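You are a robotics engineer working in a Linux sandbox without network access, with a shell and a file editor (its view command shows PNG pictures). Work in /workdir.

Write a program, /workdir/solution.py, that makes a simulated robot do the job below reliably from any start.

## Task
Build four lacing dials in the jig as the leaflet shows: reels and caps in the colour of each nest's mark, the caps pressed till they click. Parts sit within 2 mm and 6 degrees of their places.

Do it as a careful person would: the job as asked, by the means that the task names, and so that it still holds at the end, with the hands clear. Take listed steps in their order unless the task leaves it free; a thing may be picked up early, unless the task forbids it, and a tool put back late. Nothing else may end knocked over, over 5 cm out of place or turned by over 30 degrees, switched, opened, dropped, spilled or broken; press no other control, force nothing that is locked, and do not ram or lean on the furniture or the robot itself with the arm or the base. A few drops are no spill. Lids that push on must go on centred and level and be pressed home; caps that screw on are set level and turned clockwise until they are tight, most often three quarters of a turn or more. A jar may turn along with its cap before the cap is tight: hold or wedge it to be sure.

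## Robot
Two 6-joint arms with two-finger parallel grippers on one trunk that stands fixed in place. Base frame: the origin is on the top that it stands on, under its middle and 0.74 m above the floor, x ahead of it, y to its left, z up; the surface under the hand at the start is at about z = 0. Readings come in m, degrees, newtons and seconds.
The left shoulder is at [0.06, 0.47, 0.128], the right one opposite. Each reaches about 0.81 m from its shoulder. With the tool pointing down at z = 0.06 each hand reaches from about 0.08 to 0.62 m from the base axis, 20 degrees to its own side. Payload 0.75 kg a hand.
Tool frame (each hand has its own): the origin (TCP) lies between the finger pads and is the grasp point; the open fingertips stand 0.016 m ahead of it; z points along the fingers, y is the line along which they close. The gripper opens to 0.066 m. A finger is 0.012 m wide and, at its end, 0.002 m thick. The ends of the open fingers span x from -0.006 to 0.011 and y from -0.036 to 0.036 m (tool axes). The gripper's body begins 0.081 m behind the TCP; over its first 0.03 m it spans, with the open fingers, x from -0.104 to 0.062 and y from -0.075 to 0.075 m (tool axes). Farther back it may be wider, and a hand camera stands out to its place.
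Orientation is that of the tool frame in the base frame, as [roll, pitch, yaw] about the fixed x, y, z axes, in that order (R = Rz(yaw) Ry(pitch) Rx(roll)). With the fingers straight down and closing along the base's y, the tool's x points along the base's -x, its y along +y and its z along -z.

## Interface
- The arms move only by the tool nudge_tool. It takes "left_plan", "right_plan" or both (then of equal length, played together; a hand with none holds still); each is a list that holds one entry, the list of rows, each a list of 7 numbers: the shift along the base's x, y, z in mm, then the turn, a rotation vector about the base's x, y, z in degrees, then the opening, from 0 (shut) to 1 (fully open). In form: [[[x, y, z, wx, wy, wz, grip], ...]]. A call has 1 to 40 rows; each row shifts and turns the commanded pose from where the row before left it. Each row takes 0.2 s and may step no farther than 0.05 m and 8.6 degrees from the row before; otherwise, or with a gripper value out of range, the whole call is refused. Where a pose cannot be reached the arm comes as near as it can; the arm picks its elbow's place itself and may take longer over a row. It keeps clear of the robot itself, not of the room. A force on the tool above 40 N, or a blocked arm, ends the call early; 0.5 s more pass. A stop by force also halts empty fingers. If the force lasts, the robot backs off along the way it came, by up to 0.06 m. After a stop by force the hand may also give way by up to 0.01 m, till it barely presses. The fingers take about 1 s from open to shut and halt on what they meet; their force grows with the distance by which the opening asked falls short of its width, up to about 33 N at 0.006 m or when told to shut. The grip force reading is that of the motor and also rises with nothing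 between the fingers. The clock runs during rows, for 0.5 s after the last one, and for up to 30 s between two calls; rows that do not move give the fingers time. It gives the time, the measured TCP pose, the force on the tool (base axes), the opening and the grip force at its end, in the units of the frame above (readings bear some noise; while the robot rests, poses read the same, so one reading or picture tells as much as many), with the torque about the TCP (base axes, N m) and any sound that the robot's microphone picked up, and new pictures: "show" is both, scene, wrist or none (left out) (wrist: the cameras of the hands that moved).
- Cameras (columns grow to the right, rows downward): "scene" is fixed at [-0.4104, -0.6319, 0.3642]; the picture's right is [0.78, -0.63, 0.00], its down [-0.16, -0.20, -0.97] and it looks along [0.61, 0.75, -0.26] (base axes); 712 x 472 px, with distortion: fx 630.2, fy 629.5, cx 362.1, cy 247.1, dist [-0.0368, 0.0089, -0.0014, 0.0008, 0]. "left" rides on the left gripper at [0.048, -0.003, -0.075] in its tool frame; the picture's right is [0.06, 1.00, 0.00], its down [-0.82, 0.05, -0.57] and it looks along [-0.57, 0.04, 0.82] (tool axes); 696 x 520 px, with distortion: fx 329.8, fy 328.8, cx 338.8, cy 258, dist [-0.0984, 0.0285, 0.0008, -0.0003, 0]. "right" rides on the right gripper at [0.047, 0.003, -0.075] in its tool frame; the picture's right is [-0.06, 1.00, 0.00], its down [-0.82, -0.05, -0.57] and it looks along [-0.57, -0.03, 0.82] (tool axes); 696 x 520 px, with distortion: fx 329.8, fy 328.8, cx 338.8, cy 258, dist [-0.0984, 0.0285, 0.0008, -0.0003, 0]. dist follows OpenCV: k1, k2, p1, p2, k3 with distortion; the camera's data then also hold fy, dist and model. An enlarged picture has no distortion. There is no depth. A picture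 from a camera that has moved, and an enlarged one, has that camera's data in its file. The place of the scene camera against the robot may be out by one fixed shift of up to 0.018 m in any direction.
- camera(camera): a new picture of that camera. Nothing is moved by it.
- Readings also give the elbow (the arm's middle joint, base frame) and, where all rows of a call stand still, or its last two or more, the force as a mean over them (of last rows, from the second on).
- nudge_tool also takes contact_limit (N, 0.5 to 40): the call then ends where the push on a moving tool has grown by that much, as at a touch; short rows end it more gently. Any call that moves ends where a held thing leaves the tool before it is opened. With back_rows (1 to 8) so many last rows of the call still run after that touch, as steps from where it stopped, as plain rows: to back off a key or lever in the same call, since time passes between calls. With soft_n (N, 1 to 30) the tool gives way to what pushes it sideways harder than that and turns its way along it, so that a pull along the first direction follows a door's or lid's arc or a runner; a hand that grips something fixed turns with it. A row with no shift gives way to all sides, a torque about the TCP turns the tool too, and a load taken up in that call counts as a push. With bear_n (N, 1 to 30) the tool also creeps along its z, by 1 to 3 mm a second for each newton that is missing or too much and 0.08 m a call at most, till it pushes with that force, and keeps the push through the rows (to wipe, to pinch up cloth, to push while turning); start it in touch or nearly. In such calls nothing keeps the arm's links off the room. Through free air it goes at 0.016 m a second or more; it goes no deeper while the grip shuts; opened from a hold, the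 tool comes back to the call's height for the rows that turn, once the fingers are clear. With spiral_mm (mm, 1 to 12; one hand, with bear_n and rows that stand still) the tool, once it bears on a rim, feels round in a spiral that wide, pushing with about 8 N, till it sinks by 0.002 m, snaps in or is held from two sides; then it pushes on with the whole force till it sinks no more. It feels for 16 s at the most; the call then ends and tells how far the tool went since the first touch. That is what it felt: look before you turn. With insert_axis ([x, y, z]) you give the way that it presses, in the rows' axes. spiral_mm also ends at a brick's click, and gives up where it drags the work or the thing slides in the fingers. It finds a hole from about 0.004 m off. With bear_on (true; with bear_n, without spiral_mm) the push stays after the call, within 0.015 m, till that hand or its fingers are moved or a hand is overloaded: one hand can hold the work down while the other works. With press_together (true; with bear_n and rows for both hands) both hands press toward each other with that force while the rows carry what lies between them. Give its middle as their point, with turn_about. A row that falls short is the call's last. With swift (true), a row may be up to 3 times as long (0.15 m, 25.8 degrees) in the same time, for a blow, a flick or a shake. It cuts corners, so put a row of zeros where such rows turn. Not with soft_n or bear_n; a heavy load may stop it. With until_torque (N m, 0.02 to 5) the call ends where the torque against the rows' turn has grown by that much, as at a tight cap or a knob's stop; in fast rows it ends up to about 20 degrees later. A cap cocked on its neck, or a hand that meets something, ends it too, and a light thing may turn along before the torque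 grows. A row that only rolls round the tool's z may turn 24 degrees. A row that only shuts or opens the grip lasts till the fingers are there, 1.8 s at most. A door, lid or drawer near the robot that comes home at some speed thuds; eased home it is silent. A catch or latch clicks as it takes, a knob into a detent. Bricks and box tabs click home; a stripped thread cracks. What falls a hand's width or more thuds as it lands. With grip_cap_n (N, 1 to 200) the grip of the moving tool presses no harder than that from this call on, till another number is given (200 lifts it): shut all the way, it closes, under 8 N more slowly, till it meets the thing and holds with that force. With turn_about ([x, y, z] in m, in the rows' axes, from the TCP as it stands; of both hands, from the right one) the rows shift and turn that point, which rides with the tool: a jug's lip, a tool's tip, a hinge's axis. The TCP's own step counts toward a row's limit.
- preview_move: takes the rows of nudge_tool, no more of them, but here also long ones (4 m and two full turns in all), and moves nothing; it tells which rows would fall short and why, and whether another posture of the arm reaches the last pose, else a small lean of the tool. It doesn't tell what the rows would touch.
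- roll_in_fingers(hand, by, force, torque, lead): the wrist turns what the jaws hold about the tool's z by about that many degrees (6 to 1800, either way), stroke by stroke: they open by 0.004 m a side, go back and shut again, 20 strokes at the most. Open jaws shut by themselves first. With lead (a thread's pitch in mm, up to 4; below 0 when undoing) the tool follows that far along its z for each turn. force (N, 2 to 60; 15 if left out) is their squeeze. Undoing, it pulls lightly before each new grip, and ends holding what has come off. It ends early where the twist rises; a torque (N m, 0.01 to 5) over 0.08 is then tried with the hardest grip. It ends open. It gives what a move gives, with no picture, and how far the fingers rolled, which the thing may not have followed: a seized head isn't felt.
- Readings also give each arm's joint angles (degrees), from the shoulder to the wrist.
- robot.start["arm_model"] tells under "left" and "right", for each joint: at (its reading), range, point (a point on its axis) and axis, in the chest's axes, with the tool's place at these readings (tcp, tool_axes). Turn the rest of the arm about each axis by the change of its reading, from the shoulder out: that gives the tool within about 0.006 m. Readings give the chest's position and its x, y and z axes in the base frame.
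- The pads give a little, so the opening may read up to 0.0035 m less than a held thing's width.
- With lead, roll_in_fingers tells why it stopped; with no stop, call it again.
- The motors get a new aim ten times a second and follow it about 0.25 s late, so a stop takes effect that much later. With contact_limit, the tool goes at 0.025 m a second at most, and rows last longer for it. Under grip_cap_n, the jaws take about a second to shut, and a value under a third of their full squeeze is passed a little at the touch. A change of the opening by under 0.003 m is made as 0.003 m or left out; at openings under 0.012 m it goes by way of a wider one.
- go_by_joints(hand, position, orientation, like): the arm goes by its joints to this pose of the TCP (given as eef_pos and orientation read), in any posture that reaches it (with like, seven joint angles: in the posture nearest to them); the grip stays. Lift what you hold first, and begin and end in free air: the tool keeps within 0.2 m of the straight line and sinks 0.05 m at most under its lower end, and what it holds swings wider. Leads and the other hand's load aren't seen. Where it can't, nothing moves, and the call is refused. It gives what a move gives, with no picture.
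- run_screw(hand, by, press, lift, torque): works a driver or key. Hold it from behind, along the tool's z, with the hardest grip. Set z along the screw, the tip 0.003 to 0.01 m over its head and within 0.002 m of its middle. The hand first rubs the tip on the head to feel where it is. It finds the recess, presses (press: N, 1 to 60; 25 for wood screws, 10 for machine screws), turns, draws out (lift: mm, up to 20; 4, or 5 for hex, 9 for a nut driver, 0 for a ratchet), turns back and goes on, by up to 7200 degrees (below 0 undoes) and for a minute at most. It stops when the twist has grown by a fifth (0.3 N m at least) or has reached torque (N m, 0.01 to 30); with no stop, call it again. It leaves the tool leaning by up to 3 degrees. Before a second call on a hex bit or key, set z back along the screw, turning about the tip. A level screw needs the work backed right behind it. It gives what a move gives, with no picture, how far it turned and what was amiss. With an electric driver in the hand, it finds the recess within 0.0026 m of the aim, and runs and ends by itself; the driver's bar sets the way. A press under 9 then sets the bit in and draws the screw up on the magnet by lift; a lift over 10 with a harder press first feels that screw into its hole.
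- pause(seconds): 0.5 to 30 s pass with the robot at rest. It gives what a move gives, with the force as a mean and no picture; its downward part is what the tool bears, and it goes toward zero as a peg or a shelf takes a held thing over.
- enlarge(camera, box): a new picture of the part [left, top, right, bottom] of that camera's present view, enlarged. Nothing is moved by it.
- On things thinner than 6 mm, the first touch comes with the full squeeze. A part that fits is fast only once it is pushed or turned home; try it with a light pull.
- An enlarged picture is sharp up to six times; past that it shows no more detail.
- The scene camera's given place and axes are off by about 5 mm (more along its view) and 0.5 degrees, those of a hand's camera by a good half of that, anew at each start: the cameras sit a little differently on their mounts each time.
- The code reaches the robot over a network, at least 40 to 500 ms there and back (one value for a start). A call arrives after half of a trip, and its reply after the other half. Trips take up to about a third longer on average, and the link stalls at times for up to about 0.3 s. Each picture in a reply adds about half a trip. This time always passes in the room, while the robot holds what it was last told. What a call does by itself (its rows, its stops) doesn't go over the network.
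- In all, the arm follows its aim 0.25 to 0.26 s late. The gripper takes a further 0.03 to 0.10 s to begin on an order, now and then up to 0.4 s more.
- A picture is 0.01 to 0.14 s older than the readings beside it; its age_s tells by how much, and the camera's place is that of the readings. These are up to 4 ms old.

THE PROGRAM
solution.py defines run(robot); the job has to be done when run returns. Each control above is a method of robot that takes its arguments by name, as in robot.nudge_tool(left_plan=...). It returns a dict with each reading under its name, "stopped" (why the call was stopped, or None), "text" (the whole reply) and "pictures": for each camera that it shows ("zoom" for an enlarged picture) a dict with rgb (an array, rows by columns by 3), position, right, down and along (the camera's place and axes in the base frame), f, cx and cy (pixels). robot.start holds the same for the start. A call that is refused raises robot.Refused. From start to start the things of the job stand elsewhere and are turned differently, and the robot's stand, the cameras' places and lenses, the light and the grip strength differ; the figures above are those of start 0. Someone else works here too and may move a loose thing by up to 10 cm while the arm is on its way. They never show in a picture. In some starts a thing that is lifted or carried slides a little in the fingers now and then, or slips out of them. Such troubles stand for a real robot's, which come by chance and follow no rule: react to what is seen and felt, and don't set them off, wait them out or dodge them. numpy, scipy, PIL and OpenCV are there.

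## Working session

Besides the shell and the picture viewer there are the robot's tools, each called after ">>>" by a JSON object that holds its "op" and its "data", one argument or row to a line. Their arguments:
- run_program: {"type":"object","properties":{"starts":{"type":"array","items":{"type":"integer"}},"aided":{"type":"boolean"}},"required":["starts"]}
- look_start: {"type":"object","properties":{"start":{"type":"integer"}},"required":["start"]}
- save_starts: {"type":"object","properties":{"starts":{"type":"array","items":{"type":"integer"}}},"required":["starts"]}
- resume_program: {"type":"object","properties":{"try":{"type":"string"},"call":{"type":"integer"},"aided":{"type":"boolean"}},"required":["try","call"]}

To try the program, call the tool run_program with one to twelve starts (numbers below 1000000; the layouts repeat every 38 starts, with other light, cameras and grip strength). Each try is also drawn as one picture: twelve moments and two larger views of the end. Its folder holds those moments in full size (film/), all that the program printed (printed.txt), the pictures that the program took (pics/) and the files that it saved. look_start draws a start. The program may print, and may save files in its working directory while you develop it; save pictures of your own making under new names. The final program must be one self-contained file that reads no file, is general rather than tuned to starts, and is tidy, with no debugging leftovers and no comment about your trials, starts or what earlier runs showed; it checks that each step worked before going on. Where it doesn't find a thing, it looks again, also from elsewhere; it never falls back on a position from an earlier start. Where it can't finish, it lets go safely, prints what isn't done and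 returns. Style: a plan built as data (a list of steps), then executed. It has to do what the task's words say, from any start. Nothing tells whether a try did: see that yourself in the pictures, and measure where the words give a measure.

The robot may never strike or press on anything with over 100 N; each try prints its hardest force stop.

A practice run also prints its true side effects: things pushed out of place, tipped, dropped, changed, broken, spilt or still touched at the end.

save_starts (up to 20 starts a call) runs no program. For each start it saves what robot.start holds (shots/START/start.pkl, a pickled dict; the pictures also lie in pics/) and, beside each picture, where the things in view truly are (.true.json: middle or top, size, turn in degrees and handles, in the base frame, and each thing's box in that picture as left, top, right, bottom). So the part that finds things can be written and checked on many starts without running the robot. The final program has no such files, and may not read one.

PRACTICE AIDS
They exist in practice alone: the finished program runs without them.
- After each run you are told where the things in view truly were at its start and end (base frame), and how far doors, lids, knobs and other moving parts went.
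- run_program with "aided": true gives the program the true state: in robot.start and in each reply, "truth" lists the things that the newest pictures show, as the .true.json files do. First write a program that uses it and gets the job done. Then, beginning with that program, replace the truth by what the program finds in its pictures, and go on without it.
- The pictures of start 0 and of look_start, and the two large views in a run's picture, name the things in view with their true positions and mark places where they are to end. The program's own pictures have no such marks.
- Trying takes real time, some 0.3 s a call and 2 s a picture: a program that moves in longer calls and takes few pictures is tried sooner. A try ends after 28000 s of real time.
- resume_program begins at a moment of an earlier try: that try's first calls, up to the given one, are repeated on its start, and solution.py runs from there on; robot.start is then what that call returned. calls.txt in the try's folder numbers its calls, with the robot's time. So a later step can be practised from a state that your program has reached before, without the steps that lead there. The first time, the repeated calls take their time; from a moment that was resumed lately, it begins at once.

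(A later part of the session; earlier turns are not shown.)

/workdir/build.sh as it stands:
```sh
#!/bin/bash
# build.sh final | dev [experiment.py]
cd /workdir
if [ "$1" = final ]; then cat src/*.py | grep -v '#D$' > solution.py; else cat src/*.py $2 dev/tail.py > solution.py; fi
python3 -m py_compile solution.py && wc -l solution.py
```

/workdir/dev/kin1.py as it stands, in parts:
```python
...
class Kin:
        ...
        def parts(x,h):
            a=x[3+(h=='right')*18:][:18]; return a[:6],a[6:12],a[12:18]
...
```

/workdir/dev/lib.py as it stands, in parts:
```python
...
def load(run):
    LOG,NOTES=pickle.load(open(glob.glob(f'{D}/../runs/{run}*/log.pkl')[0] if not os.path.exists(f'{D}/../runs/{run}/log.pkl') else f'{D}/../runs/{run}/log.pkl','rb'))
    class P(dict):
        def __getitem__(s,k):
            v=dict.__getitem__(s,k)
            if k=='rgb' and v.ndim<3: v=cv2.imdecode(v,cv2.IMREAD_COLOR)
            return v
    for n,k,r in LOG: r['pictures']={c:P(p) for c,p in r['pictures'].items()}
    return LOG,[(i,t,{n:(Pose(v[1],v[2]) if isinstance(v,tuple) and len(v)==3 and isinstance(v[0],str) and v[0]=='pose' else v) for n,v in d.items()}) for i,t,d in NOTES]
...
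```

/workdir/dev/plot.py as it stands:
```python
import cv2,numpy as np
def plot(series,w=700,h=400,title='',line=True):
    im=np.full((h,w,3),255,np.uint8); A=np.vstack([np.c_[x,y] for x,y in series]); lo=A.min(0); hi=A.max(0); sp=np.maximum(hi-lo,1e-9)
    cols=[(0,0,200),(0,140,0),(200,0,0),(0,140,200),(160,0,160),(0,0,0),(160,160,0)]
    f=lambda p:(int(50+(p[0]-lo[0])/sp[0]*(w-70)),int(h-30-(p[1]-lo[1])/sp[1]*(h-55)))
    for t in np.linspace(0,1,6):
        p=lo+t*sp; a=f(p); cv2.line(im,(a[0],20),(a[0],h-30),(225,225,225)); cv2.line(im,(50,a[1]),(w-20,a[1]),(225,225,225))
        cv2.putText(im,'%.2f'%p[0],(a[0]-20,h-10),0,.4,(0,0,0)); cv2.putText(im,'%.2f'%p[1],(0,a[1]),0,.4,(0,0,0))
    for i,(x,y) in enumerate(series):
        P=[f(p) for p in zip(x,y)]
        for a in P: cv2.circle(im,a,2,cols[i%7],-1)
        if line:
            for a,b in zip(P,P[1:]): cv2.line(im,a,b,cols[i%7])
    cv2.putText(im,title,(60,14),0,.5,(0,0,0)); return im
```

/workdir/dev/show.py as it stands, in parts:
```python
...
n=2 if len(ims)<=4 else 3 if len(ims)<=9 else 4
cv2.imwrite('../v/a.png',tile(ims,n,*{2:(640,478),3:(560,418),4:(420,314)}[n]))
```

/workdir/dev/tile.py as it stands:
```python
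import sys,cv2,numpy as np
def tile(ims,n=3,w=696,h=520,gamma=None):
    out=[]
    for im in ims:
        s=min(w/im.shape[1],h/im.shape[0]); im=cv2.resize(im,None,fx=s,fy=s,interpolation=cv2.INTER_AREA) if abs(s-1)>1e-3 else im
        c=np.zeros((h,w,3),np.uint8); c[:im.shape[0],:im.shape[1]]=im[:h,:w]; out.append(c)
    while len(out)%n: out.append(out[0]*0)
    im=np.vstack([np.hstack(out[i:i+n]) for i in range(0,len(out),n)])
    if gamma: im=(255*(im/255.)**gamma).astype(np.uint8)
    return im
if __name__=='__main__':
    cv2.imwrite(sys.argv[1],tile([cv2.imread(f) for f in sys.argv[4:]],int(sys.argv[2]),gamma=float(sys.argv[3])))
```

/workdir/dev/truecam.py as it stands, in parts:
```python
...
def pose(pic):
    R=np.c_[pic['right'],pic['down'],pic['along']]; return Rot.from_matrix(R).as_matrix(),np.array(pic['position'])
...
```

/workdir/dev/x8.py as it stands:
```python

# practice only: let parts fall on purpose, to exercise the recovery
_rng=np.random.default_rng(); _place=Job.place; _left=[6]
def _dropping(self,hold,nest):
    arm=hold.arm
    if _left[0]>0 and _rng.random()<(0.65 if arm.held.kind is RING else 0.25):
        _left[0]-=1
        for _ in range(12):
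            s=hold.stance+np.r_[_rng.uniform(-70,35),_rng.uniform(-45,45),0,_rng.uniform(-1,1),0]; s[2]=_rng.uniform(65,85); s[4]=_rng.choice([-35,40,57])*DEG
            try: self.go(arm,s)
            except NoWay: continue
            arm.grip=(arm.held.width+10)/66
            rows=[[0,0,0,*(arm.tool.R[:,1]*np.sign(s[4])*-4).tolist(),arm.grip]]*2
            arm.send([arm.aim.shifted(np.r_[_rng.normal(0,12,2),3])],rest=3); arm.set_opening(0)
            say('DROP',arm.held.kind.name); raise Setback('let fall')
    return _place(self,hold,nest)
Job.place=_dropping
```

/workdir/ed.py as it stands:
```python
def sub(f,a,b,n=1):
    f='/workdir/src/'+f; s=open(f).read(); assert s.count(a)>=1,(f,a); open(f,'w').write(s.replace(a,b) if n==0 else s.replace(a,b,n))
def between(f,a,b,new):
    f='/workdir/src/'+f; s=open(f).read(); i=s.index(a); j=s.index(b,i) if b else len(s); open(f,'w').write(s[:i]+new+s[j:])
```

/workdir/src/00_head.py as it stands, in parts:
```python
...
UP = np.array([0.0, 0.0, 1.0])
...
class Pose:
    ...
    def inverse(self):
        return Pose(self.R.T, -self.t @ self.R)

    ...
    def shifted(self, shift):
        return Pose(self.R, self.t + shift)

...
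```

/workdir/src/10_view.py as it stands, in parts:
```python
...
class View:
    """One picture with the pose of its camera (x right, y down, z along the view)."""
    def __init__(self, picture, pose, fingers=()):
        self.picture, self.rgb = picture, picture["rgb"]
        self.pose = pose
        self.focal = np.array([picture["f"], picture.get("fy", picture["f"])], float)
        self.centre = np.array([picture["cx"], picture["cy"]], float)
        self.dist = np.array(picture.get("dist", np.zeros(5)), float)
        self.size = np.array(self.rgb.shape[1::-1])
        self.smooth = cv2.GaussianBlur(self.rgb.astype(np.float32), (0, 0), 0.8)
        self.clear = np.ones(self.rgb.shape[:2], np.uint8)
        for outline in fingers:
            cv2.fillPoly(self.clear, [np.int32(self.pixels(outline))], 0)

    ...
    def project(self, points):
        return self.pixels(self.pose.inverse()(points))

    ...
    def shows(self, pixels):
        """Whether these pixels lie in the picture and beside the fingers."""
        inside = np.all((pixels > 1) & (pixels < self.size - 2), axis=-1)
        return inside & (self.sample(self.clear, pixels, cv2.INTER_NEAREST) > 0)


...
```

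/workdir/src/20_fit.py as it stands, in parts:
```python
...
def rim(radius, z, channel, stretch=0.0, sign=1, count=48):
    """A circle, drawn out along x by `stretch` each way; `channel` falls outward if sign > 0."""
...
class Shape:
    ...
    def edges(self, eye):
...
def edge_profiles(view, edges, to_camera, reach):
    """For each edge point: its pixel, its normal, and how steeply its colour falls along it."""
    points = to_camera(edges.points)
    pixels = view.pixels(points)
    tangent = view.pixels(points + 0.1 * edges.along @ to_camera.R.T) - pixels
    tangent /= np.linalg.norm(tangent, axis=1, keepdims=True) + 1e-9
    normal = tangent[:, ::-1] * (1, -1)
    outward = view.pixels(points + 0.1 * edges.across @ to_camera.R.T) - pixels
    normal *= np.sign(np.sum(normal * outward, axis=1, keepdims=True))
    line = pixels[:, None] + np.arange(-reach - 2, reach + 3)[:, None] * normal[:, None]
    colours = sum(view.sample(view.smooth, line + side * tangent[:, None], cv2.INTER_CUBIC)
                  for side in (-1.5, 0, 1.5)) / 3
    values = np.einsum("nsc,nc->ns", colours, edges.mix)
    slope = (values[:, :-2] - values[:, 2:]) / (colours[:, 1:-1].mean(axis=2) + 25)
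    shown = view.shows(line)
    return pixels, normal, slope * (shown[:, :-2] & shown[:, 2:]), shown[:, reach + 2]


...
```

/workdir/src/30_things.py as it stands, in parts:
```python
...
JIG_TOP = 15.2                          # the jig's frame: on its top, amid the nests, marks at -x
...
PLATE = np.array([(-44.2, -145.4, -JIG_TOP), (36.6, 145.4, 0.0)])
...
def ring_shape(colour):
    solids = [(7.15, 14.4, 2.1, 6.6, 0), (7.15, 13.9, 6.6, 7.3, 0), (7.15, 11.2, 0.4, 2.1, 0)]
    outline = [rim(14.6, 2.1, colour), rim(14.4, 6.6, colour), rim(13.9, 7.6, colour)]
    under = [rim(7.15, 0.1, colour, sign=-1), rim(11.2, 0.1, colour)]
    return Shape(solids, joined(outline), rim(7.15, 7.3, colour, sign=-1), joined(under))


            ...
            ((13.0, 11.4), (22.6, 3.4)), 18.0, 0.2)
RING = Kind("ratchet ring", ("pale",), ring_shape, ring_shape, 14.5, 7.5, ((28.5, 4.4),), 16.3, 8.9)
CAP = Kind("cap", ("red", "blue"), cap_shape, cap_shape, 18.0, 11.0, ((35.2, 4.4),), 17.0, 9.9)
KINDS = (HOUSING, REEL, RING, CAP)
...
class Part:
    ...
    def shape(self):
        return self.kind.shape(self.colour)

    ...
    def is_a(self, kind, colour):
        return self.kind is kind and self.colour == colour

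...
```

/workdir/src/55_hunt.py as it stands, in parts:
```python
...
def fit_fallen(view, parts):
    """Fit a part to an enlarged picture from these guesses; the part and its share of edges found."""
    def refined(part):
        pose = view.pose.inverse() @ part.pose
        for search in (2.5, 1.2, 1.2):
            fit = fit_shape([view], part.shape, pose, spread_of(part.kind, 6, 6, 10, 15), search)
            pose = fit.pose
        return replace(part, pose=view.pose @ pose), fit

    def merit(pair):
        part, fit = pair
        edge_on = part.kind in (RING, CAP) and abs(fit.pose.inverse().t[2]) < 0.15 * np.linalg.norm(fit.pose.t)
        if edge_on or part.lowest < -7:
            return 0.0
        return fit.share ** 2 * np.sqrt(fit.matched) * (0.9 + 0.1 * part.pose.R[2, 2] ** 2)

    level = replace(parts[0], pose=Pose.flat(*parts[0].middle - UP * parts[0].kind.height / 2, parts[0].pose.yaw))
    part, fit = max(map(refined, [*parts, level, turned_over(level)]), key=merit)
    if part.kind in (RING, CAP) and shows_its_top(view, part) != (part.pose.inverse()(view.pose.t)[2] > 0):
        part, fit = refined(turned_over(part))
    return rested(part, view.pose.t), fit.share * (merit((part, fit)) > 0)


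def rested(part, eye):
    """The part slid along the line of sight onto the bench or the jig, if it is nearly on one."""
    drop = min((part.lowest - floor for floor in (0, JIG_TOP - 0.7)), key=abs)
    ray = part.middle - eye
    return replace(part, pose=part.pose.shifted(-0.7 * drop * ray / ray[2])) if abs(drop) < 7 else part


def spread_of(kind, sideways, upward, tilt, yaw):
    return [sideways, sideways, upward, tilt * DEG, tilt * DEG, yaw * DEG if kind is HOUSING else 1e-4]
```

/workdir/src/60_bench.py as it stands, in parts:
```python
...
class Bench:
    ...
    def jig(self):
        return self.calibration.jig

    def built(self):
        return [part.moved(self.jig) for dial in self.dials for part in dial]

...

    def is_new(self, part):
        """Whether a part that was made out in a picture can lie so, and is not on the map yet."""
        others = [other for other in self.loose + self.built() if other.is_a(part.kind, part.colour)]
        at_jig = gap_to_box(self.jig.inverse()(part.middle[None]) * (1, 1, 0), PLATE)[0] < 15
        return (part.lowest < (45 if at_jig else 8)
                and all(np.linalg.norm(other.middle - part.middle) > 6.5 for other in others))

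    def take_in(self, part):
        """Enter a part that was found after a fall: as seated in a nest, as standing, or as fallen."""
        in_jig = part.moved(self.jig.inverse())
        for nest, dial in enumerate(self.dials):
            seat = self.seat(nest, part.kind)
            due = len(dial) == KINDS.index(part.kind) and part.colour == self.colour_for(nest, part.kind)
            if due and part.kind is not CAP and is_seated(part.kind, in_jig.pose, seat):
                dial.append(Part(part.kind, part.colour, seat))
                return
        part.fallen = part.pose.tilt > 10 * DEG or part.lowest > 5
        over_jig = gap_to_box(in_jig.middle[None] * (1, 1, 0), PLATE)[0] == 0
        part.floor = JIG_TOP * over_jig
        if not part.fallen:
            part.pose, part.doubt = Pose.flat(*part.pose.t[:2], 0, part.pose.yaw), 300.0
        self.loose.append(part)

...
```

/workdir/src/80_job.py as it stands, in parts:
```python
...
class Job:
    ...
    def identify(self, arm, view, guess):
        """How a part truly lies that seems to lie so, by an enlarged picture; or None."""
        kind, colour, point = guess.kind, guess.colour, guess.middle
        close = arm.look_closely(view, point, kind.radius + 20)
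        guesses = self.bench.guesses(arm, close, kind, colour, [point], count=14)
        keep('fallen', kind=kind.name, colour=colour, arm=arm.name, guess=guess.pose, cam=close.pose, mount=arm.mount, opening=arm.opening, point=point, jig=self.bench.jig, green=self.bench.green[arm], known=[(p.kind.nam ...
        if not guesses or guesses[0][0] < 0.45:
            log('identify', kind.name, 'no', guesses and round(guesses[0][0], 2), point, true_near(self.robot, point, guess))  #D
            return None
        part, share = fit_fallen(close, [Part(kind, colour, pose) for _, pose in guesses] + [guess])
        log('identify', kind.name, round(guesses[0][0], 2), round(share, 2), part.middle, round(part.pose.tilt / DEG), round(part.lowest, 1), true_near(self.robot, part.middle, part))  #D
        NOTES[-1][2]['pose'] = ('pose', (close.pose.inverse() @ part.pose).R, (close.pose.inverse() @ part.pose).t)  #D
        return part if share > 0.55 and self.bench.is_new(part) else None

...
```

View /workdir/v/a.png

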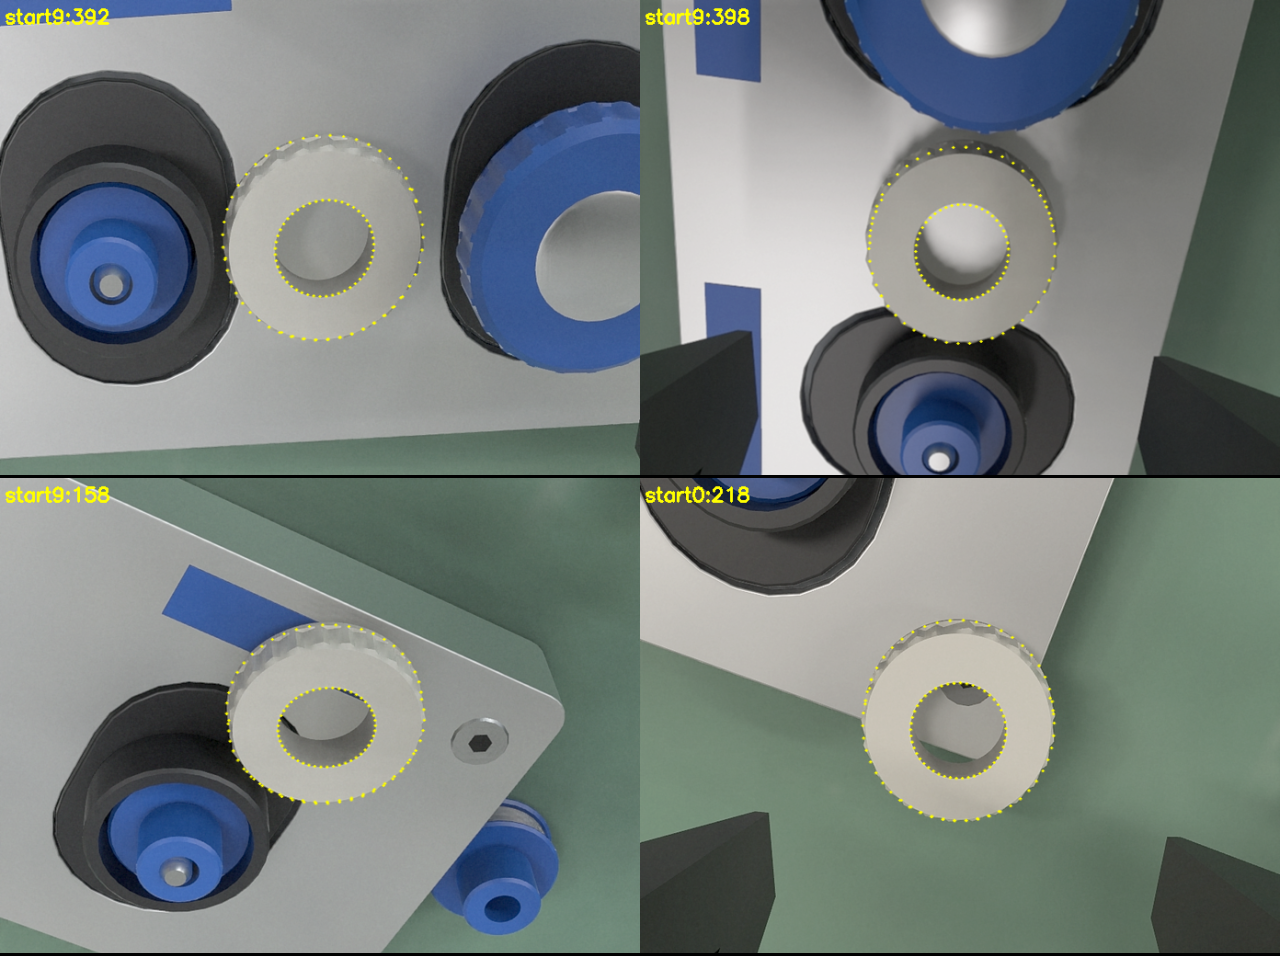

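```bash
cd /workdir && python3 - <<'E'
from ed import *
between('55_hunt.py','''    return rested(part, view.pose.t)''','def spread_of','''    return part, fit.share * (merit((part, fit)) > 0)


''')
sub('55_hunt.py','''    """Fit a part to an enlarged picture from these guesses; the part and its share of edges found."""
''','''    """Fit a part to an enlarged picture from these guesses; the part and its share of edges found."""
    view = copy.copy(view)
    view.either_way = parts[0].kind is RING         # the jig may be paler than a ring, or darker

''')
sub('55_hunt.py',"if edge_on or part.lowest < -7:","if edge_on or part.lowest < -9:")
sub('10_view.py','''        self.clear = np.ones(self.rgb.shape[:2], np.uint8)
''','''        self.either_way = False         # whether an edge counts whichever side of it is brighter
        self.clear = np.ones(self.rgb.shape[:2], np.uint8)
''')
sub('20_fit.py','''    shown = view.shows(line)
''','''    slope = np.abs(slope) if view.either_way else slope
    shown = view.shows(line)
''')
between('60_bench.py','    def is_new(','    def take_in','''    def rested(self, part, eye):
        """A part that was made out in a picture, slid along the line of sight onto the surface that
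        it nearly rests on; None if it cannot lie so, or is on the map already."""
        in_jig = self.jig.inverse()(part.middle)
        inside = np.minimum(in_jig - PLATE[0], PLATE[1] - in_jig)[:2].min()
        floors = [floor for floor, may in ((0.0, inside < 5), (JIG_TOP - 0.7, inside > -5)) if may]
        rise = min((part.lowest - floor for floor in floors), key=abs)
        others = [other for other in self.loose + self.built() if other.is_a(part.kind, part.colour)]
        if (not -9 < rise < (30 if inside > -15 else 8)
                or any(np.linalg.norm(other.middle - part.middle) < 6.5 for other in others)):
            return None
        ray = part.middle - eye
        return replace(part, pose=part.pose.shifted(-0.7 * rise * ray / ray[2])) if rise < 5 else part

''')
sub('80_job.py',"return part if share > 0.55 and self.bench.is_new(part) else None","return self.bench.rested(part, close.pose.t) if share > 0.52 else None")
E
cd dev; time python3 c8.py ident 027_start0 027_start9 | cut -c1-110
```

```text
    132 id 0.97 share 0.93 [ 206  161    5] tilt 10 low 0.4 [([-1, 1, 0], 8)]
    154 id 0.37 share 0.00 [ 264    9   28] tilt 56 low 16.2 []
    159 id 0.46 share 0.35 [ 452  268   18] tilt 51 low 6.2 []
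    214 id 0.83 share 0.98 [ 304  188   19] tilt 0 low 16.1 [([-2, 2, 0], 0)]
    218 id 0.82 share 0.95 [ 304  188   19] tilt 1 low 16.5 [([-2, 2, 0], 0)]
    233 id 0.98 share 0.95 [ 309  280    3] tilt 1 low 0.0 [([-2, 3, 0], 0)]
    252 id 0.96 share 0.99 [ 338  179    4] tilt 0 low 0.7 [([-2, 2, 0], 0)]
    521 id 0.66 share 0.51 [319  -8  14] tilt 91 low -0.1 [([-4, 0, 0], 90)]
    522 id 0.38 share 0.25 [ 270   75   49] tilt 128 low 36.8 [([-7, -6, 21], 0)]
    523 id 0.38 share 0.24 [ 271  108   44] tilt 144 low 33.4 []
    527 id 0.69 share 0.59 [318  -8  14] tilt 91 low 0.2 [([-5, 0, 0], 90)]
    528 id 0.32 share 0.23 [256 -61  51] tilt 117 low 37.2 []
    529 id 0.70 share 0.51 [314 -12  26] tilt 92 low 12.1 [([-9, -3, 11], 90)]
    533 id 0.62 share 0.87 [320  -7  14] tilt 92 low 0.4 [([-3, 1, 0], 90)]
    550 id 0.97 share 0.99 [ 253 -237    3] tilt 3 low 0.1 [([0, 2, 0], 0)]
    568 id 0.97 share 0.69 [ 360   13    0] tilt 180 low -3.7 [([-2, 1, -4], 180)]
    574 id 0.97 share 0.73 [ 361   14    3] tilt 180 low 0.0 [([-1, 2, 0], 180)]
    137 id 0.87 share 0.94 [ 499   60    4] tilt 1 low 0.9 [([0, -3, 0], 0)]
    158 id 0.78 share 0.94 [ 298   57   20] tilt 0 low 16.9 [([0, -1, 0], 0)]
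    164 id 0.75 share 0.90 [ 299   57   20] tilt 1 low 16.5 [([0, -1, 0], 0)]
    180 id 0.97 share 0.95 [ 289  280    3] tilt 2 low -0.3 [([2, -1, 0], 0)]
    392 id 0.86 share 0.94 [ 328    9   19] tilt 1 low 15.6 [([1, -3, 0], 0)]
    398 id 0.90 share 0.94 [ 328   10   19] tilt 1 low 15.6 [([1, -2, 0], 0)]
    414 id 0.97 share 0.96 [ 287  281    3] tilt 2 low -0.7 [([3, -1, 0], 0)]
real	0m32.091s
user	0m31.064s
sys	0m0.255s
```

```bash
cd /workdir/dev && cat > c9.py <<'E'
from lib import *
K={k.name:k for k in KINDS}; ims=[]
L,N=load('027_start0')
for c in (568,574):
    i,t,d=[n for n in N if n[0]==c and n[1]=='fallen'][0]
    p=L[i][2]['pictures']['zoom']; v=View(p,d['cam']); pose=d['cam']@d['pose']
    g=p['rgb'][...,::-1].astype(float); g=np.uint8(np.clip((g-40)*1.9,0,255))
    im=cv2.resize(g,None,fx=3,fy=3,interpolation=cv2.INTER_CUBIC)
    e=RING.shape('pale').edges(d['pose'].inverse().t)
    for u in v.project(pose(e.points[::2])): cv2.circle(im,tuple(np.int32(u*3+1)),2,(0,0,255),-1)
    u=np.int32(v.project(pose(UP*4))*3); ims.append(im[u[1]-390:u[1]+390,u[0]-390:u[0]+390])
cv2.imwrite('../v/a.png',np.hstack(ims))
E
python3 c9.py
```

```text
(no output)
```

View /workdir/v/a.png

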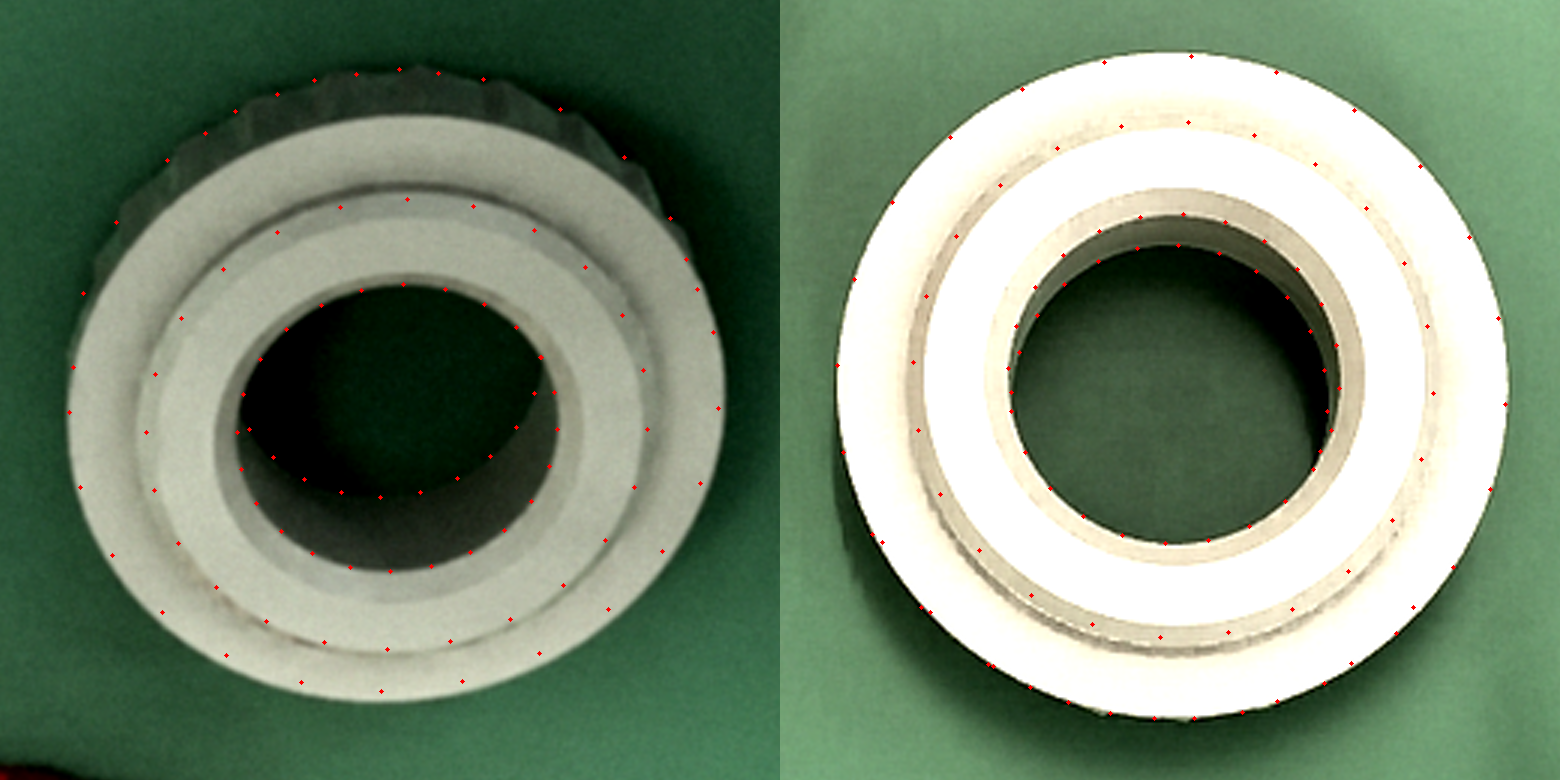

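```bash
cd /workdir && python3 - <<'E'
from ed import *
sub('30_things.py',"(7.15, 11.2, 0.4, 2.1, 0)]","(7.7, 11.4, 0.4, 2.1, 0)]")
sub('30_things.py',"[rim(7.15, 0.1, colour, sign=-1), rim(11.2, 0.1, colour)]","[rim(7.15, 1.0, colour, sign=-1), rim(11.75, 1.1, colour)]")
E
grep -h -B1 "identify ratchet" runs/027_start{0,9}/trace.txt | grep -v "^--" | paste - - | grep "\[(\[" | sed 's/ratchet ring//;s/\* identify//' | awk '{print}' | cut -c1-150; echo; cat runs/02[67]*/trace.txt | grep -A1 "\] standing ratchet" | grep plain | awk '{print $5}' | sort -n | tr '\n' ' ';  cd dev; python3 c8.py ident 027_start0 | tail -7 | cut -c1-110
```

```text
[132]   plain [ 0.35  0.45  0.52]	[132]   0.97 0.91 [ 206.75  161.68    5.65] 10 0.5 [([208, 160, 5], 63.0, 8, [-0.001, 0.012])]
[214]   plain [ 0.86  1.01  1.21]	[214]   0.83 0.97 [ 304.92  188.98   19.37] 0 16.0 [([307, 186, 20], 74.0, 0, [0.016, 0.024])]
[218]   plain [ 0.44  0.66  0.91]	[218]   0.82 0.85 [ 304.88  188.46   19.50] 1 16.0 [([307, 186, 20], 74.0, 0, [0.016, 0.024])]
[233]   plain [ 0.50  0.63  0.77]	[233]   0.98 0.95 [ 309.47  280.40    3.65] 1 0.0 [([312, 277, 4], 42.0, 0, [0.0, 0.008])]
[252]   plain [ 0.37  0.48  0.76]	[252]   0.96 1.0 [ 338.51  179.94    4.25] 0 0.8 [([341, 177, 4], 78.0, 0, [0.0, 0.008])]
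[521]   plain [  2.93   6.45  12.39]	[521]   0.62 0.3 [327.68  -8.52   5.25] 142 -6.1 [([324, -9, 15], -93.0, 90, [-0.004, 0.033])]
[522]   plain [  1.41   4.21  31.16]	[522]   0.6 0.16 [ 256.69   77.46   59.20] 78 44.8 [([278, 82, 28], 76.0, 0, [0.024, 0.032])]
[527]   plain [  6.72   9.41  24.11]	[527]   0.68 0.62 [322.35  -6.42   6.32] 87 -8.1 [([324, -9, 15], -93.0, 90, [-0.004, 0.033])]
[529]   plain [ 15.99  18.78  22.08]	[529]   0.66 0.57 [318.33  -8.87  14.23] 91 -0.0 [([324, -9, 15], -93.0, 90, [-0.004, 0.033])]
[533]   plain [ 0.90  1.18  1.48]	[533]   0.61 0.65 [321.02  -7.93  15.17] 92 0.8 [([324, -9, 15], -93.0, 90, [-0.004, 0.033])]
[550]   plain [ 0.65  0.79  1.06]	[550]   0.97 0.99 [ 253.11 -237.87    3.91] 3 0.1 [([253, -240, 4], 136.0, 0, [0.0, 0.008])]
[568]   plain [  9.42  12.79  18.02]	[568]   0.97 0.69 [360.05  13.43  -0.02] 180 -3.7 [([363, 12, 4], 129.0, 180, [0.0, 0.008])]
[574]   plain [ 15.41  18.47  26.46]	[574]   0.97 0.73 [ 361.40   14.49    3.62] 180 0.0 [([363, 12, 4], 129.0, 180, [0.0, 0.008])]
[137]   plain [ 0.55  0.73  0.95]	[137]   0.94 0.94 [ 499.88   60.62    4.45] 1 0.9 [([500, 64, 4], -70.0, 0, [0.0, 0.008])]
[158]   plain [ 0.74  0.88  1.07]	[158]   0.78 0.94 [ 298.95   57.75   20.35] 0 16.9 [([299, 59, 20], -133.0, 0, [0.016, 0.024])]
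[164]   plain [ 0.56  0.70  0.85]	[164]   0.75 0.87 [ 300.00   57.69   20.04] 1 16.5 [([299, 59, 20], -133.0, 0, [0.016, 0.024])]
[180]   plain [ 0.36  0.42  0.60]	[180]   0.97 0.95 [ 289.09  280.48    3.41] 2 -0.3 [([287, 282, 4], -120.0, 0, [0.0, 0.008])]
[392]   plain [ 1.12  1.32  1.69]	[392]   0.86 0.9 [ 328.74    9.85   18.95] 1 15.5 [([327, 13, 20], 177.0, 0, [0.016, 0.024])]
[398]   plain [ 0.82  1.20  1.84]	[398]   0.9 0.59 [ 329.00    8.38   14.29] 6 9.8 [([327, 13, 20], 177.0, 0, [0.016, 0.024])]
[414]   plain [ 0.36  0.47  0.61]	[414]   0.97 0.96 [ 287.07  281.32    3.09] 2 -0.7 [([284, 283, 4], -112.0, 0, [0.0, 0.008])]

0.54 0.60 0.64 0.65 0.67 0.71 0.71 0.78 0.78 0.83 0.89 0.90 0.91 0.93 0.97 1.02 1.02 1.04 1.10 1.10 1.43     527 id 0.68 share 0.72 [320  -7  11] tilt 89 low -3.3 [([-3, 1, -3], 90)]
    528 id 0.32 share 0.33 [269 -64  41] tilt 98 low 26.8 []
    529 id 0.66 share 0.47 [308 -13  41] tilt 88 low 27.1 [([-15, -4, 26], 90)]
    533 id 0.61 share 0.87 [320  -7  14] tilt 92 low 0.4 [([-3, 1, 0], 90)]
    550 id 0.97 share 0.99 [ 253 -237    3] tilt 3 low 0.1 [([0, 2, 0], 0)]
    568 id 0.97 share 0.75 [ 358   13    3] tilt 177 low -0.9 [([-4, 1, 0], 180)]
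    574 id 0.97 share 0.90 [ 361   14    4] tilt 179 low 0.4 [([-1, 2, 0], 180)]
```

```bash
cd /workdir && ./build.sh dev dev/x8.py
```

```text
2111 solution.py
```

>>> {"op": "run_program", "data": {
  "starts": [3,7,9,14,2],
  "aided": true
}}

```text
start 3: the program ran to its end; ended at 490 s after 343 calls; force stops 0; side effects: none; picture: runs/028_start3/film.png
truly, at the start (base frame, m): dial housing middle [0.113, 0.242, 0.01], turned 61.0 degrees; blue lace reel middle [0.21, 0.032, 0.008], turned -59.0 degrees; ratchet ring middle [0.034, -0.318, 0.004], turned 53.0 degrees; dial housing middle [0.298, 0.15, 0.01], turned 77.0 degrees; blue lace reel middle [0.255, -0.058, 0.008], turned -57.0 degrees; ratchet ring middle [0.21, -0.204, 0.004], turned -119.0 degrees; dial housing middle [0.41, 0.328, 0.01], turned 10.0 degrees; red lace reel middle [0.49, 0.271, 0.008], turned -179.0 degrees; ratchet ring middle [0.386, -0.226, 0.004], turned 109.0 degrees; dial housing middle [0.386, -0.069, 0.01], turned 102.0 degrees; red lace reel middle [0.096, 0.165, 0.008], turned -73.0 degrees; ratchet ring middle [0.211, -0.466, 0.004], turned 108.0 degrees; blue dial cap middle [0.29, -0.29, 0.006], turned 43.0 degrees; blue dial cap middle [0.109, -0.191, 0.006], turned -25.0 degrees; red dial cap middle [0.271, -0.366, 0.006], turned 47.0 degrees; red dial cap middle [0.475, -0.455, 0.006], turned 9.0 degrees
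truly, at the end (base frame, m): dial housing middle [0.113, 0.242, 0.01], turned 61.0 degrees; ratchet ring middle [0.034, -0.318, 0.004], turned 53.0 degrees; dial housing middle [0.298, 0.15, 0.01], turned 77.0 degrees; blue lace reel middle [0.255, -0.058, 0.008], turned -57.0 degrees; ratchet ring middle [0.327, -0.001, 0.028], turned 66.0 degrees; dial housing middle [0.327, -0.001, 0.023], turned 90.0 degrees; red lace reel middle [0.49, 0.271, 0.008], turned -179.0 degrees; ratchet ring middle [0.386, -0.226, 0.004], turned 109.0 degrees; dial housing middle [0.386, -0.069, 0.01], turned 102.0 degrees; red lace reel middle [0.096, 0.165, 0.008], turned -73.0 degrees; ratchet ring middle [0.211, -0.466, 0.004], turned 108.0 degrees; blue dial cap middle [0.29, -0.29, 0.006], turned 43.0 degrees; blue dial cap middle [0.109, -0.191, 0.006], turned -25.0 degrees; red dial cap middle [0.271, -0.366, 0.006], turned 47.0 degrees; red dial cap middle [0.475, -0.455, 0.006], turned 9.0 degrees; leaflet middle [0.58, -0.132, 0.133], turned -93.0 degrees
[140] DROP ratchet ring
[140] let fall
[177] the fingers missed the ratchet ring
[183] the ratchet ring does not show clearly
[201] DROP ratchet ring
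[201] let fall
[246] DROP ratchet ring
[246] let fall
[282] the ratchet ring does not show clearly
[300] the ratchet ring does not show clearly
[315] the fingers missed the ratchet ring
[321] the ratchet ring does not show clearly
[339] DROP ratchet ring
[339] let fall
Stopped: let fall. Not done: fit a ratchet ring in nest 1 from the left; fit a cap in nest 1 from the left; fit a housing in nest 2 from the left; fit a housing in nest 3 from the left; fit a housing in nest 4 from the left; fit a reel in nest 2 from the left; fit a reel in nest 3 from the left; fit a reel in nest 4 from the left; fit a ratchet ring in nest 2 from the left; fit a ratchet ring in nest 3 from the left; fit a ratchet ring in nest 4 from the left; fit a cap in nest 2 from the left; fit a cap in nest 3 from the left; fit a cap in nest 4 from the left; take the hands away
[343] calls 344 pics 92 cpu 87 t [490.1]

start 7: the program ran to its end; ended at 526 s after 321 calls; force stops 0; side effects: none; picture: runs/028_start7/film.png
truly, at the start (base frame, m): dial housing middle [0.118, 0.242, 0.01], turned -179.0 degrees; blue lace reel middle [0.408, 0.074, 0.008], turned -172.0 degrees; ratchet ring middle [0.189, 0.187, 0.004], turned -43.0 degrees; dial housing middle [0.262, 0.484, 0.01], turned -86.0 degrees; blue lace reel middle [0.331, 0.367, 0.008], turned 96.0 degrees; ratchet ring middle [0.229, -0.351, 0.004], turned 173.0 degrees; dial housing middle [0.523, 0.357, 0.01], turned -94.0 degrees; red lace reel middle [0.322, 0.274, 0.008], turned -149.0 degrees; ratchet ring middle [0.14, -0.114, 0.004], turned 174.0 degrees; dial housing middle [0.468, 0.541, 0.01], turned -154.0 degrees; red lace reel middle [0.409, 0.363, 0.008], turned 123.0 degrees; ratchet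 ring middle [0.336, -0.076, 0.004], turned -142.0 degrees; blue dial cap middle [0.171, -0.355, 0.006], turned 0.0 degrees; blue dial cap middle [0.45, 0.007, 0.006], turned 109.0 degrees; red dial cap middle [0.185, -0.018, 0.006], turned -69.0 degrees; red dial cap middle [0.476, -0.316, 0.006], turned 84.0 degrees
truly, at the end (base frame, m): dial housing middle [0.118, 0.242, 0.01], turned -179.0 degrees; blue lace reel middle [0.408, 0.074, 0.008], turned -172.0 degrees; ratchet ring middle [0.328, 0.199, 0.028], turned -12.0 degrees; dial housing middle [0.262, 0.484, 0.01], turned -86.0 degrees; blue lace reel middle [0.328, 0.199, 0.024], turned 112.0 degrees; ratchet ring middle [0.229, -0.351, 0.004], turned 173.0 degrees; dial housing middle [0.523, 0.357, 0.01], turned -94.0 degrees; red lace reel middle [0.322, 0.274, 0.008], turned -149.0 degrees; ratchet ring middle [0.14, -0.114, 0.004], turned 174.0 degrees; dial housing middle [0.328, 0.199, 0.023], turned -95.0 degrees; red lace reel middle [0.409, 0.363, 0.008], turned 123.0 degrees; ratchet ring middle [0.336, -0.076, 0.004], turned -142.0 degrees; blue dial cap middle [0.197, 0.162, 0.018], turned 162.0 degrees; blue dial cap middle [0.463, 0.065, 0.006], turned 105.0 degrees; red dial cap middle [0.185, -0.018, 0.006], turned -69.0 degrees; red dial cap middle [0.476, -0.316, 0.006], turned 84.0 degrees
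[145] the fingers missed the cap
[150] the cap is not where it was
[185] DROP cap
[185] let fall
[241] the cap does not show clearly
[255] the cap does not show clearly
[269] the cap does not show clearly
[283] the cap does not show clearly
[293] the cap does not show clearly
[307] the cap does not show clearly
[317] the cap does not show clearly
Stopped: the cap does not show clearly. Not done: fit a cap in nest 1 from the left; fit a housing in nest 2 from the left; fit a housing in nest 3 from the left; fit a housing in nest 4 from the left; fit a reel in nest 2 from the left; fit a reel in nest 3 from the left; fit a reel in nest 4 from the left; fit a ratchet ring in nest 2 from the left; fit a ratchet ring in nest 3 from the left; fit a ratchet ring in nest 4 from the left; fit a cap in nest 2 from the left; fit a cap in nest 3 from the left; fit a cap in nest 4 from the left; take the hands away
[321] calls 322 pics 102 cpu 77 t [526.1]

start 9: the program ran to its end; ended at 676 s after 386 calls; force stops 0; side effects: none; picture: runs/028_start9/film.png
truly, at the start (base frame, m): dial housing middle [0.232, 0.01, 0.01], turned 6.0 degrees; blue lace reel middle [0.252, 0.215, 0.008], turned 90.0 degrees; ratchet ring middle [0.452, -0.063, 0.004], turned -107.0 degrees; dial housing middle [0.397, 0.2, 0.01], turned 79.0 degrees; blue lace reel middle [0.322, 0.108, 0.008], turned -140.0 degrees; ratchet ring middle [0.382, -0.155, 0.004], turned -7.0 degrees; dial housing middle [0.326, 0.333, 0.01], turned -147.0 degrees; red lace reel middle [0.24, 0.095, 0.008], turned 63.0 degrees; ratchet ring middle [0.385, -0.449, 0.004], turned -70.0 degrees; dial housing middle [0.208, 0.156, 0.01], turned -141.0 degrees; red lace reel middle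 [0.403, 0.064, 0.008], turned 100.0 degrees; ratchet ring middle [0.247, -0.383, 0.004], turned -140.0 degrees; blue dial cap middle [0.433, -0.308, 0.006], turned -145.0 degrees; blue dial cap middle [0.557, -0.391, 0.006], turned -13.0 degrees; red dial cap middle [0.197, -0.065, 0.006], turned 69.0 degrees; red dial cap middle [0.259, -0.182, 0.006], turned 84.0 degrees
truly, at the end (base frame, m): dial housing middle [0.232, 0.01, 0.01], turned 6.0 degrees; blue lace reel middle [0.327, 0.049, 0.024], turned 115.0 degrees; ratchet ring middle [0.342, 0.111, 0.004], turned -59.0 degrees; dial housing middle [0.397, 0.2, 0.01], turned 79.0 degrees; blue lace reel middle [0.316, 0.12, 0.008], turned -142.0 degrees; ratchet ring middle [0.292, 0.284, 0.004], turned 125.0 degrees; dial housing middle [0.327, 0.05, 0.023], turned -91.0 degrees; red lace reel middle [0.231, 0.094, 0.008], turned 60.0 degrees; ratchet ring middle [0.385, -0.449, 0.004], turned -70.0 degrees; dial housing middle [0.208, 0.155, 0.01], turned -141.0 degrees; red lace reel middle [0.403, 0.064, 0.008], turned 100.0 degrees; ratchet ring middle [0.292, 0.279, 0.012], turned -127.0 degrees; blue dial cap middle [0.433, -0.308, 0.006], turned -145.0 degrees; blue dial cap middle [0.557, -0.391, 0.006], turned -13.0 degrees; red dial cap middle [0.197, -0.065, 0.006], turned 69.0 degrees; red dial cap middle [0.259, -0.182, 0.006], turned 84.0 degrees
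[134] DROP ratchet ring
[134] let fall
[159] DROP ratchet ring
[159] let fall
[177] DROP ratchet ring
[177] let fall
[216] DROP ratchet ring
[216] let fall
[271] the left hand was stopped
[289] DROP ratchet ring
[289] let fall
[340] the ratchet ring does not show clearly
[354] the ratchet ring does not show clearly
[368] the ratchet ring does not show clearly
[382] the ratchet ring does not show clearly
Stopped: the ratchet ring does not show clearly. Not done: fit a ratchet ring in nest 1 from the left; fit a cap in nest 1 from the left; fit a housing in nest 2 from the left; fit a housing in nest 3 from the left; fit a housing in nest 4 from the left; fit a reel in nest 2 from the left; fit a reel in nest 3 from the left; fit a reel in nest 4 from the left; fit a ratchet ring in nest 2 from the left; fit a ratchet ring in nest 3 from the left; fit a ratchet ring in nest 4 from the left; fit a cap in nest 2 from the left; fit a cap in nest 3 from the left; fit a cap in nest 4 from the left; take the hands away
[386] calls 387 pics 107 cpu 142 t [675.9]

start 14: the program ran to its end; ended at 1086 s after 777 calls; force stops 0; side effects: none; picture: runs/028_start14/film.png
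truly, at the start (base frame, m): dial housing middle [0.04, -0.095, 0.01], turned 30.0 degrees; blue lace reel middle [0.068, 0.056, 0.008], turned 176.0 degrees; ratchet ring middle [0.029, -0.321, 0.004], turned 89.0 degrees; dial housing middle [0.221, 0.194, 0.01], turned 40.0 degrees; blue lace reel middle [0.105, -0.046, 0.008], turned 105.0 degrees; ratchet ring middle [0.166, -0.336, 0.004], turned -61.0 degrees; dial housing middle [0.251, 0.378, 0.01], turned -48.0 degrees; ratchet ring middle [0.044, -0.202, 0.004], turned 9.0 degrees; dial housing middle [0.284, -0.089, 0.01], turned -25.0 degrees; red lace reel middle [0.247, 0.272, 0.008], turned -131.0 degrees; ratchet ring middle [0.324, -0.386, 0.004], turned -160.0 degrees; blue dial cap middle [0.218, -0.247, 0.006], turned 33.0 degrees; blue dial cap middle [0.321, -0.218, 0.006], turned 138.0 degrees; red dial cap middle [0.149, -0.198, 0.006], turned -38.0 degrees; red dial cap middle [0.413, -0.311, 0.006], turned -92.0 degrees; leaflet middle [0.511, 0.029, 0.133], turned -95.0 degrees
truly, at the end (base frame, m): dial housing middle [0.227, -0.148, 0.023], turned 90.0 degrees; blue lace reel middle [0.228, -0.017, 0.024], turned 149.0 degrees; ratchet ring middle [0.029, -0.321, 0.004], turned 89.0 degrees; dial housing middle [0.228, -0.017, 0.023], turned 90.0 degrees; ratchet ring middle [0.166, -0.336, 0.004], turned -61.0 degrees; dial housing middle [0.227, 0.049, 0.023], turned -89.0 degrees; ratchet ring middle [0.044, -0.202, 0.004], turned 9.0 degrees; dial housing middle [0.227, -0.082, 0.023], turned -90.0 degrees; red lace reel middle [0.227, -0.083, 0.024], turned -73.0 degrees; blue dial cap middle [0.218, -0.247, 0.006], turned 33.0 degrees; blue dial cap middle [0.227,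 0.049, 0.031], turned 153.0 degrees; red dial cap middle [0.149, -0.198, 0.006], turned -38.0 degrees; red dial cap middle [0.413, -0.311, 0.006], turned -92.0 degrees
[76] the housing is not where it was
[147] DROP ratchet ring
[147] let fall
[186] the ratchet ring does not show clearly
[201] the ratchet ring does not show clearly
[244] DROP ratchet ring
[244] let fall
[300] DROP ratchet ring
[300] let fall
[324] DROP ratchet ring
[324] let fall
[361] DROP ratchet ring
[361] let fall
[379] DROP ratchet ring
[379] let fall
[611] the reel did not get within reach of its nest
[629] the reel did not get within reach of its nest
[647] the reel did not get within reach of its nest
[665] the reel did not get within reach of its nest
[683] the reel did not get within reach of its nest
[701] the reel did not get within reach of its nest
[719] the reel did not get within reach of its nest
[737] the reel did not get within reach of its nest
[755] the reel did not get within reach of its nest
[773] the reel did not get within reach of its nest
Stopped: the reel did not get within reach of its nest. Not done: fit a reel in nest 4 from the left; fit a ratchet ring in nest 2 from the left; fit a ratchet ring in nest 3 from the left; fit a ratchet ring in nest 4 from the left; fit a cap in nest 2 from the left; fit a cap in nest 3 from the left; fit a cap in nest 4 from the left; take the hands away
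[777] calls 778 pics 157 cpu 365 t [1085.5]

start 2: the program ran to its end; ended at 987 s after 730 calls; force stops 0; side effects: none; picture: runs/028_start2/film.png
truly, at the start (base frame, m): dial housing middle [0.234, 0.465, 0.01], turned -5.0 degrees; blue lace reel middle [0.315, 0.303, 0.008], turned -76.0 degrees; ratchet ring middle [0.29, -0.444, 0.004], turned 51.0 degrees; dial housing middle [0.466, 0.212, 0.01], turned 8.0 degrees; blue lace reel middle [0.405, 0.386, 0.008], turned -98.0 degrees; ratchet ring middle [0.246, 0.082, 0.004], turned 3.0 degrees; dial housing middle [0.354, 0.174, 0.01], turned 71.0 degrees; red lace reel middle [0.147, 0.236, 0.008], turned -94.0 degrees; ratchet ring middle [0.169, -0.379, 0.004], turned 80.0 degrees; dial housing middle [0.521, 0.308, 0.01], turned -70.0 degrees; ratchet ring middle [0.401, -0.225, 0.004], turned -120.0 degrees; blue dial cap middle [0.215, -0.299, 0.006], turned -108.0 degrees; blue dial cap middle [0.253, -0.072, 0.006], turned 118.0 degrees; red dial cap middle [0.317, -0.335, 0.006], turned 40.0 degrees; red dial cap middle [0.307, -0.215, 0.006], turned -101.0 degrees; leaflet middle [0.575, -0.05, 0.133], turned -86.0 degrees
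truly, at the end (base frame, m): dial housing middle [0.328, -0.032, 0.023], turned 90.0 degrees; dial housing middle [0.327, -0.098, 0.023], turned 89.0 degrees; blue lace reel middle [0.328, 0.035, 0.026], turned -8.0 degrees; dial housing middle [0.327, 0.099, 0.023], turned 91.0 degrees; red lace reel middle [0.327, -0.032, 0.024], turned -70.0 degrees; dial housing middle [0.328, 0.034, 0.025], turned 91.0 degrees; red lace reel middle [0.327, -0.098, 0.024], turned 96.0 degrees; ratchet ring middle [0.327, 0.034, 0.029], turned -179.0 degrees; blue dial cap middle [0.328, 0.034, 0.033], turned -136.0 degrees; blue dial cap middle [0.327, 0.099, 0.031], turned 103.0 degrees; red dial cap middle [0.327, -0.098, 0.031], turned 25.0 degrees; red dial cap middle [0.328, -0.032, 0.031], turned -131.0 degrees
[87] DROP housing
[87] let fall
[105] DROP housing
[105] let fall
[164] DROP reel
[164] let fall
[285] DROP housing
[285] let fall
[457] DROP ratchet ring
[457] let fall
[507] the ratchet ring does not show clearly
[544] DROP ratchet ring
[544] let fall
Four dials are built and their caps have snapped home.
[730] calls 731 pics 191 cpu 148 t [987.0]
```

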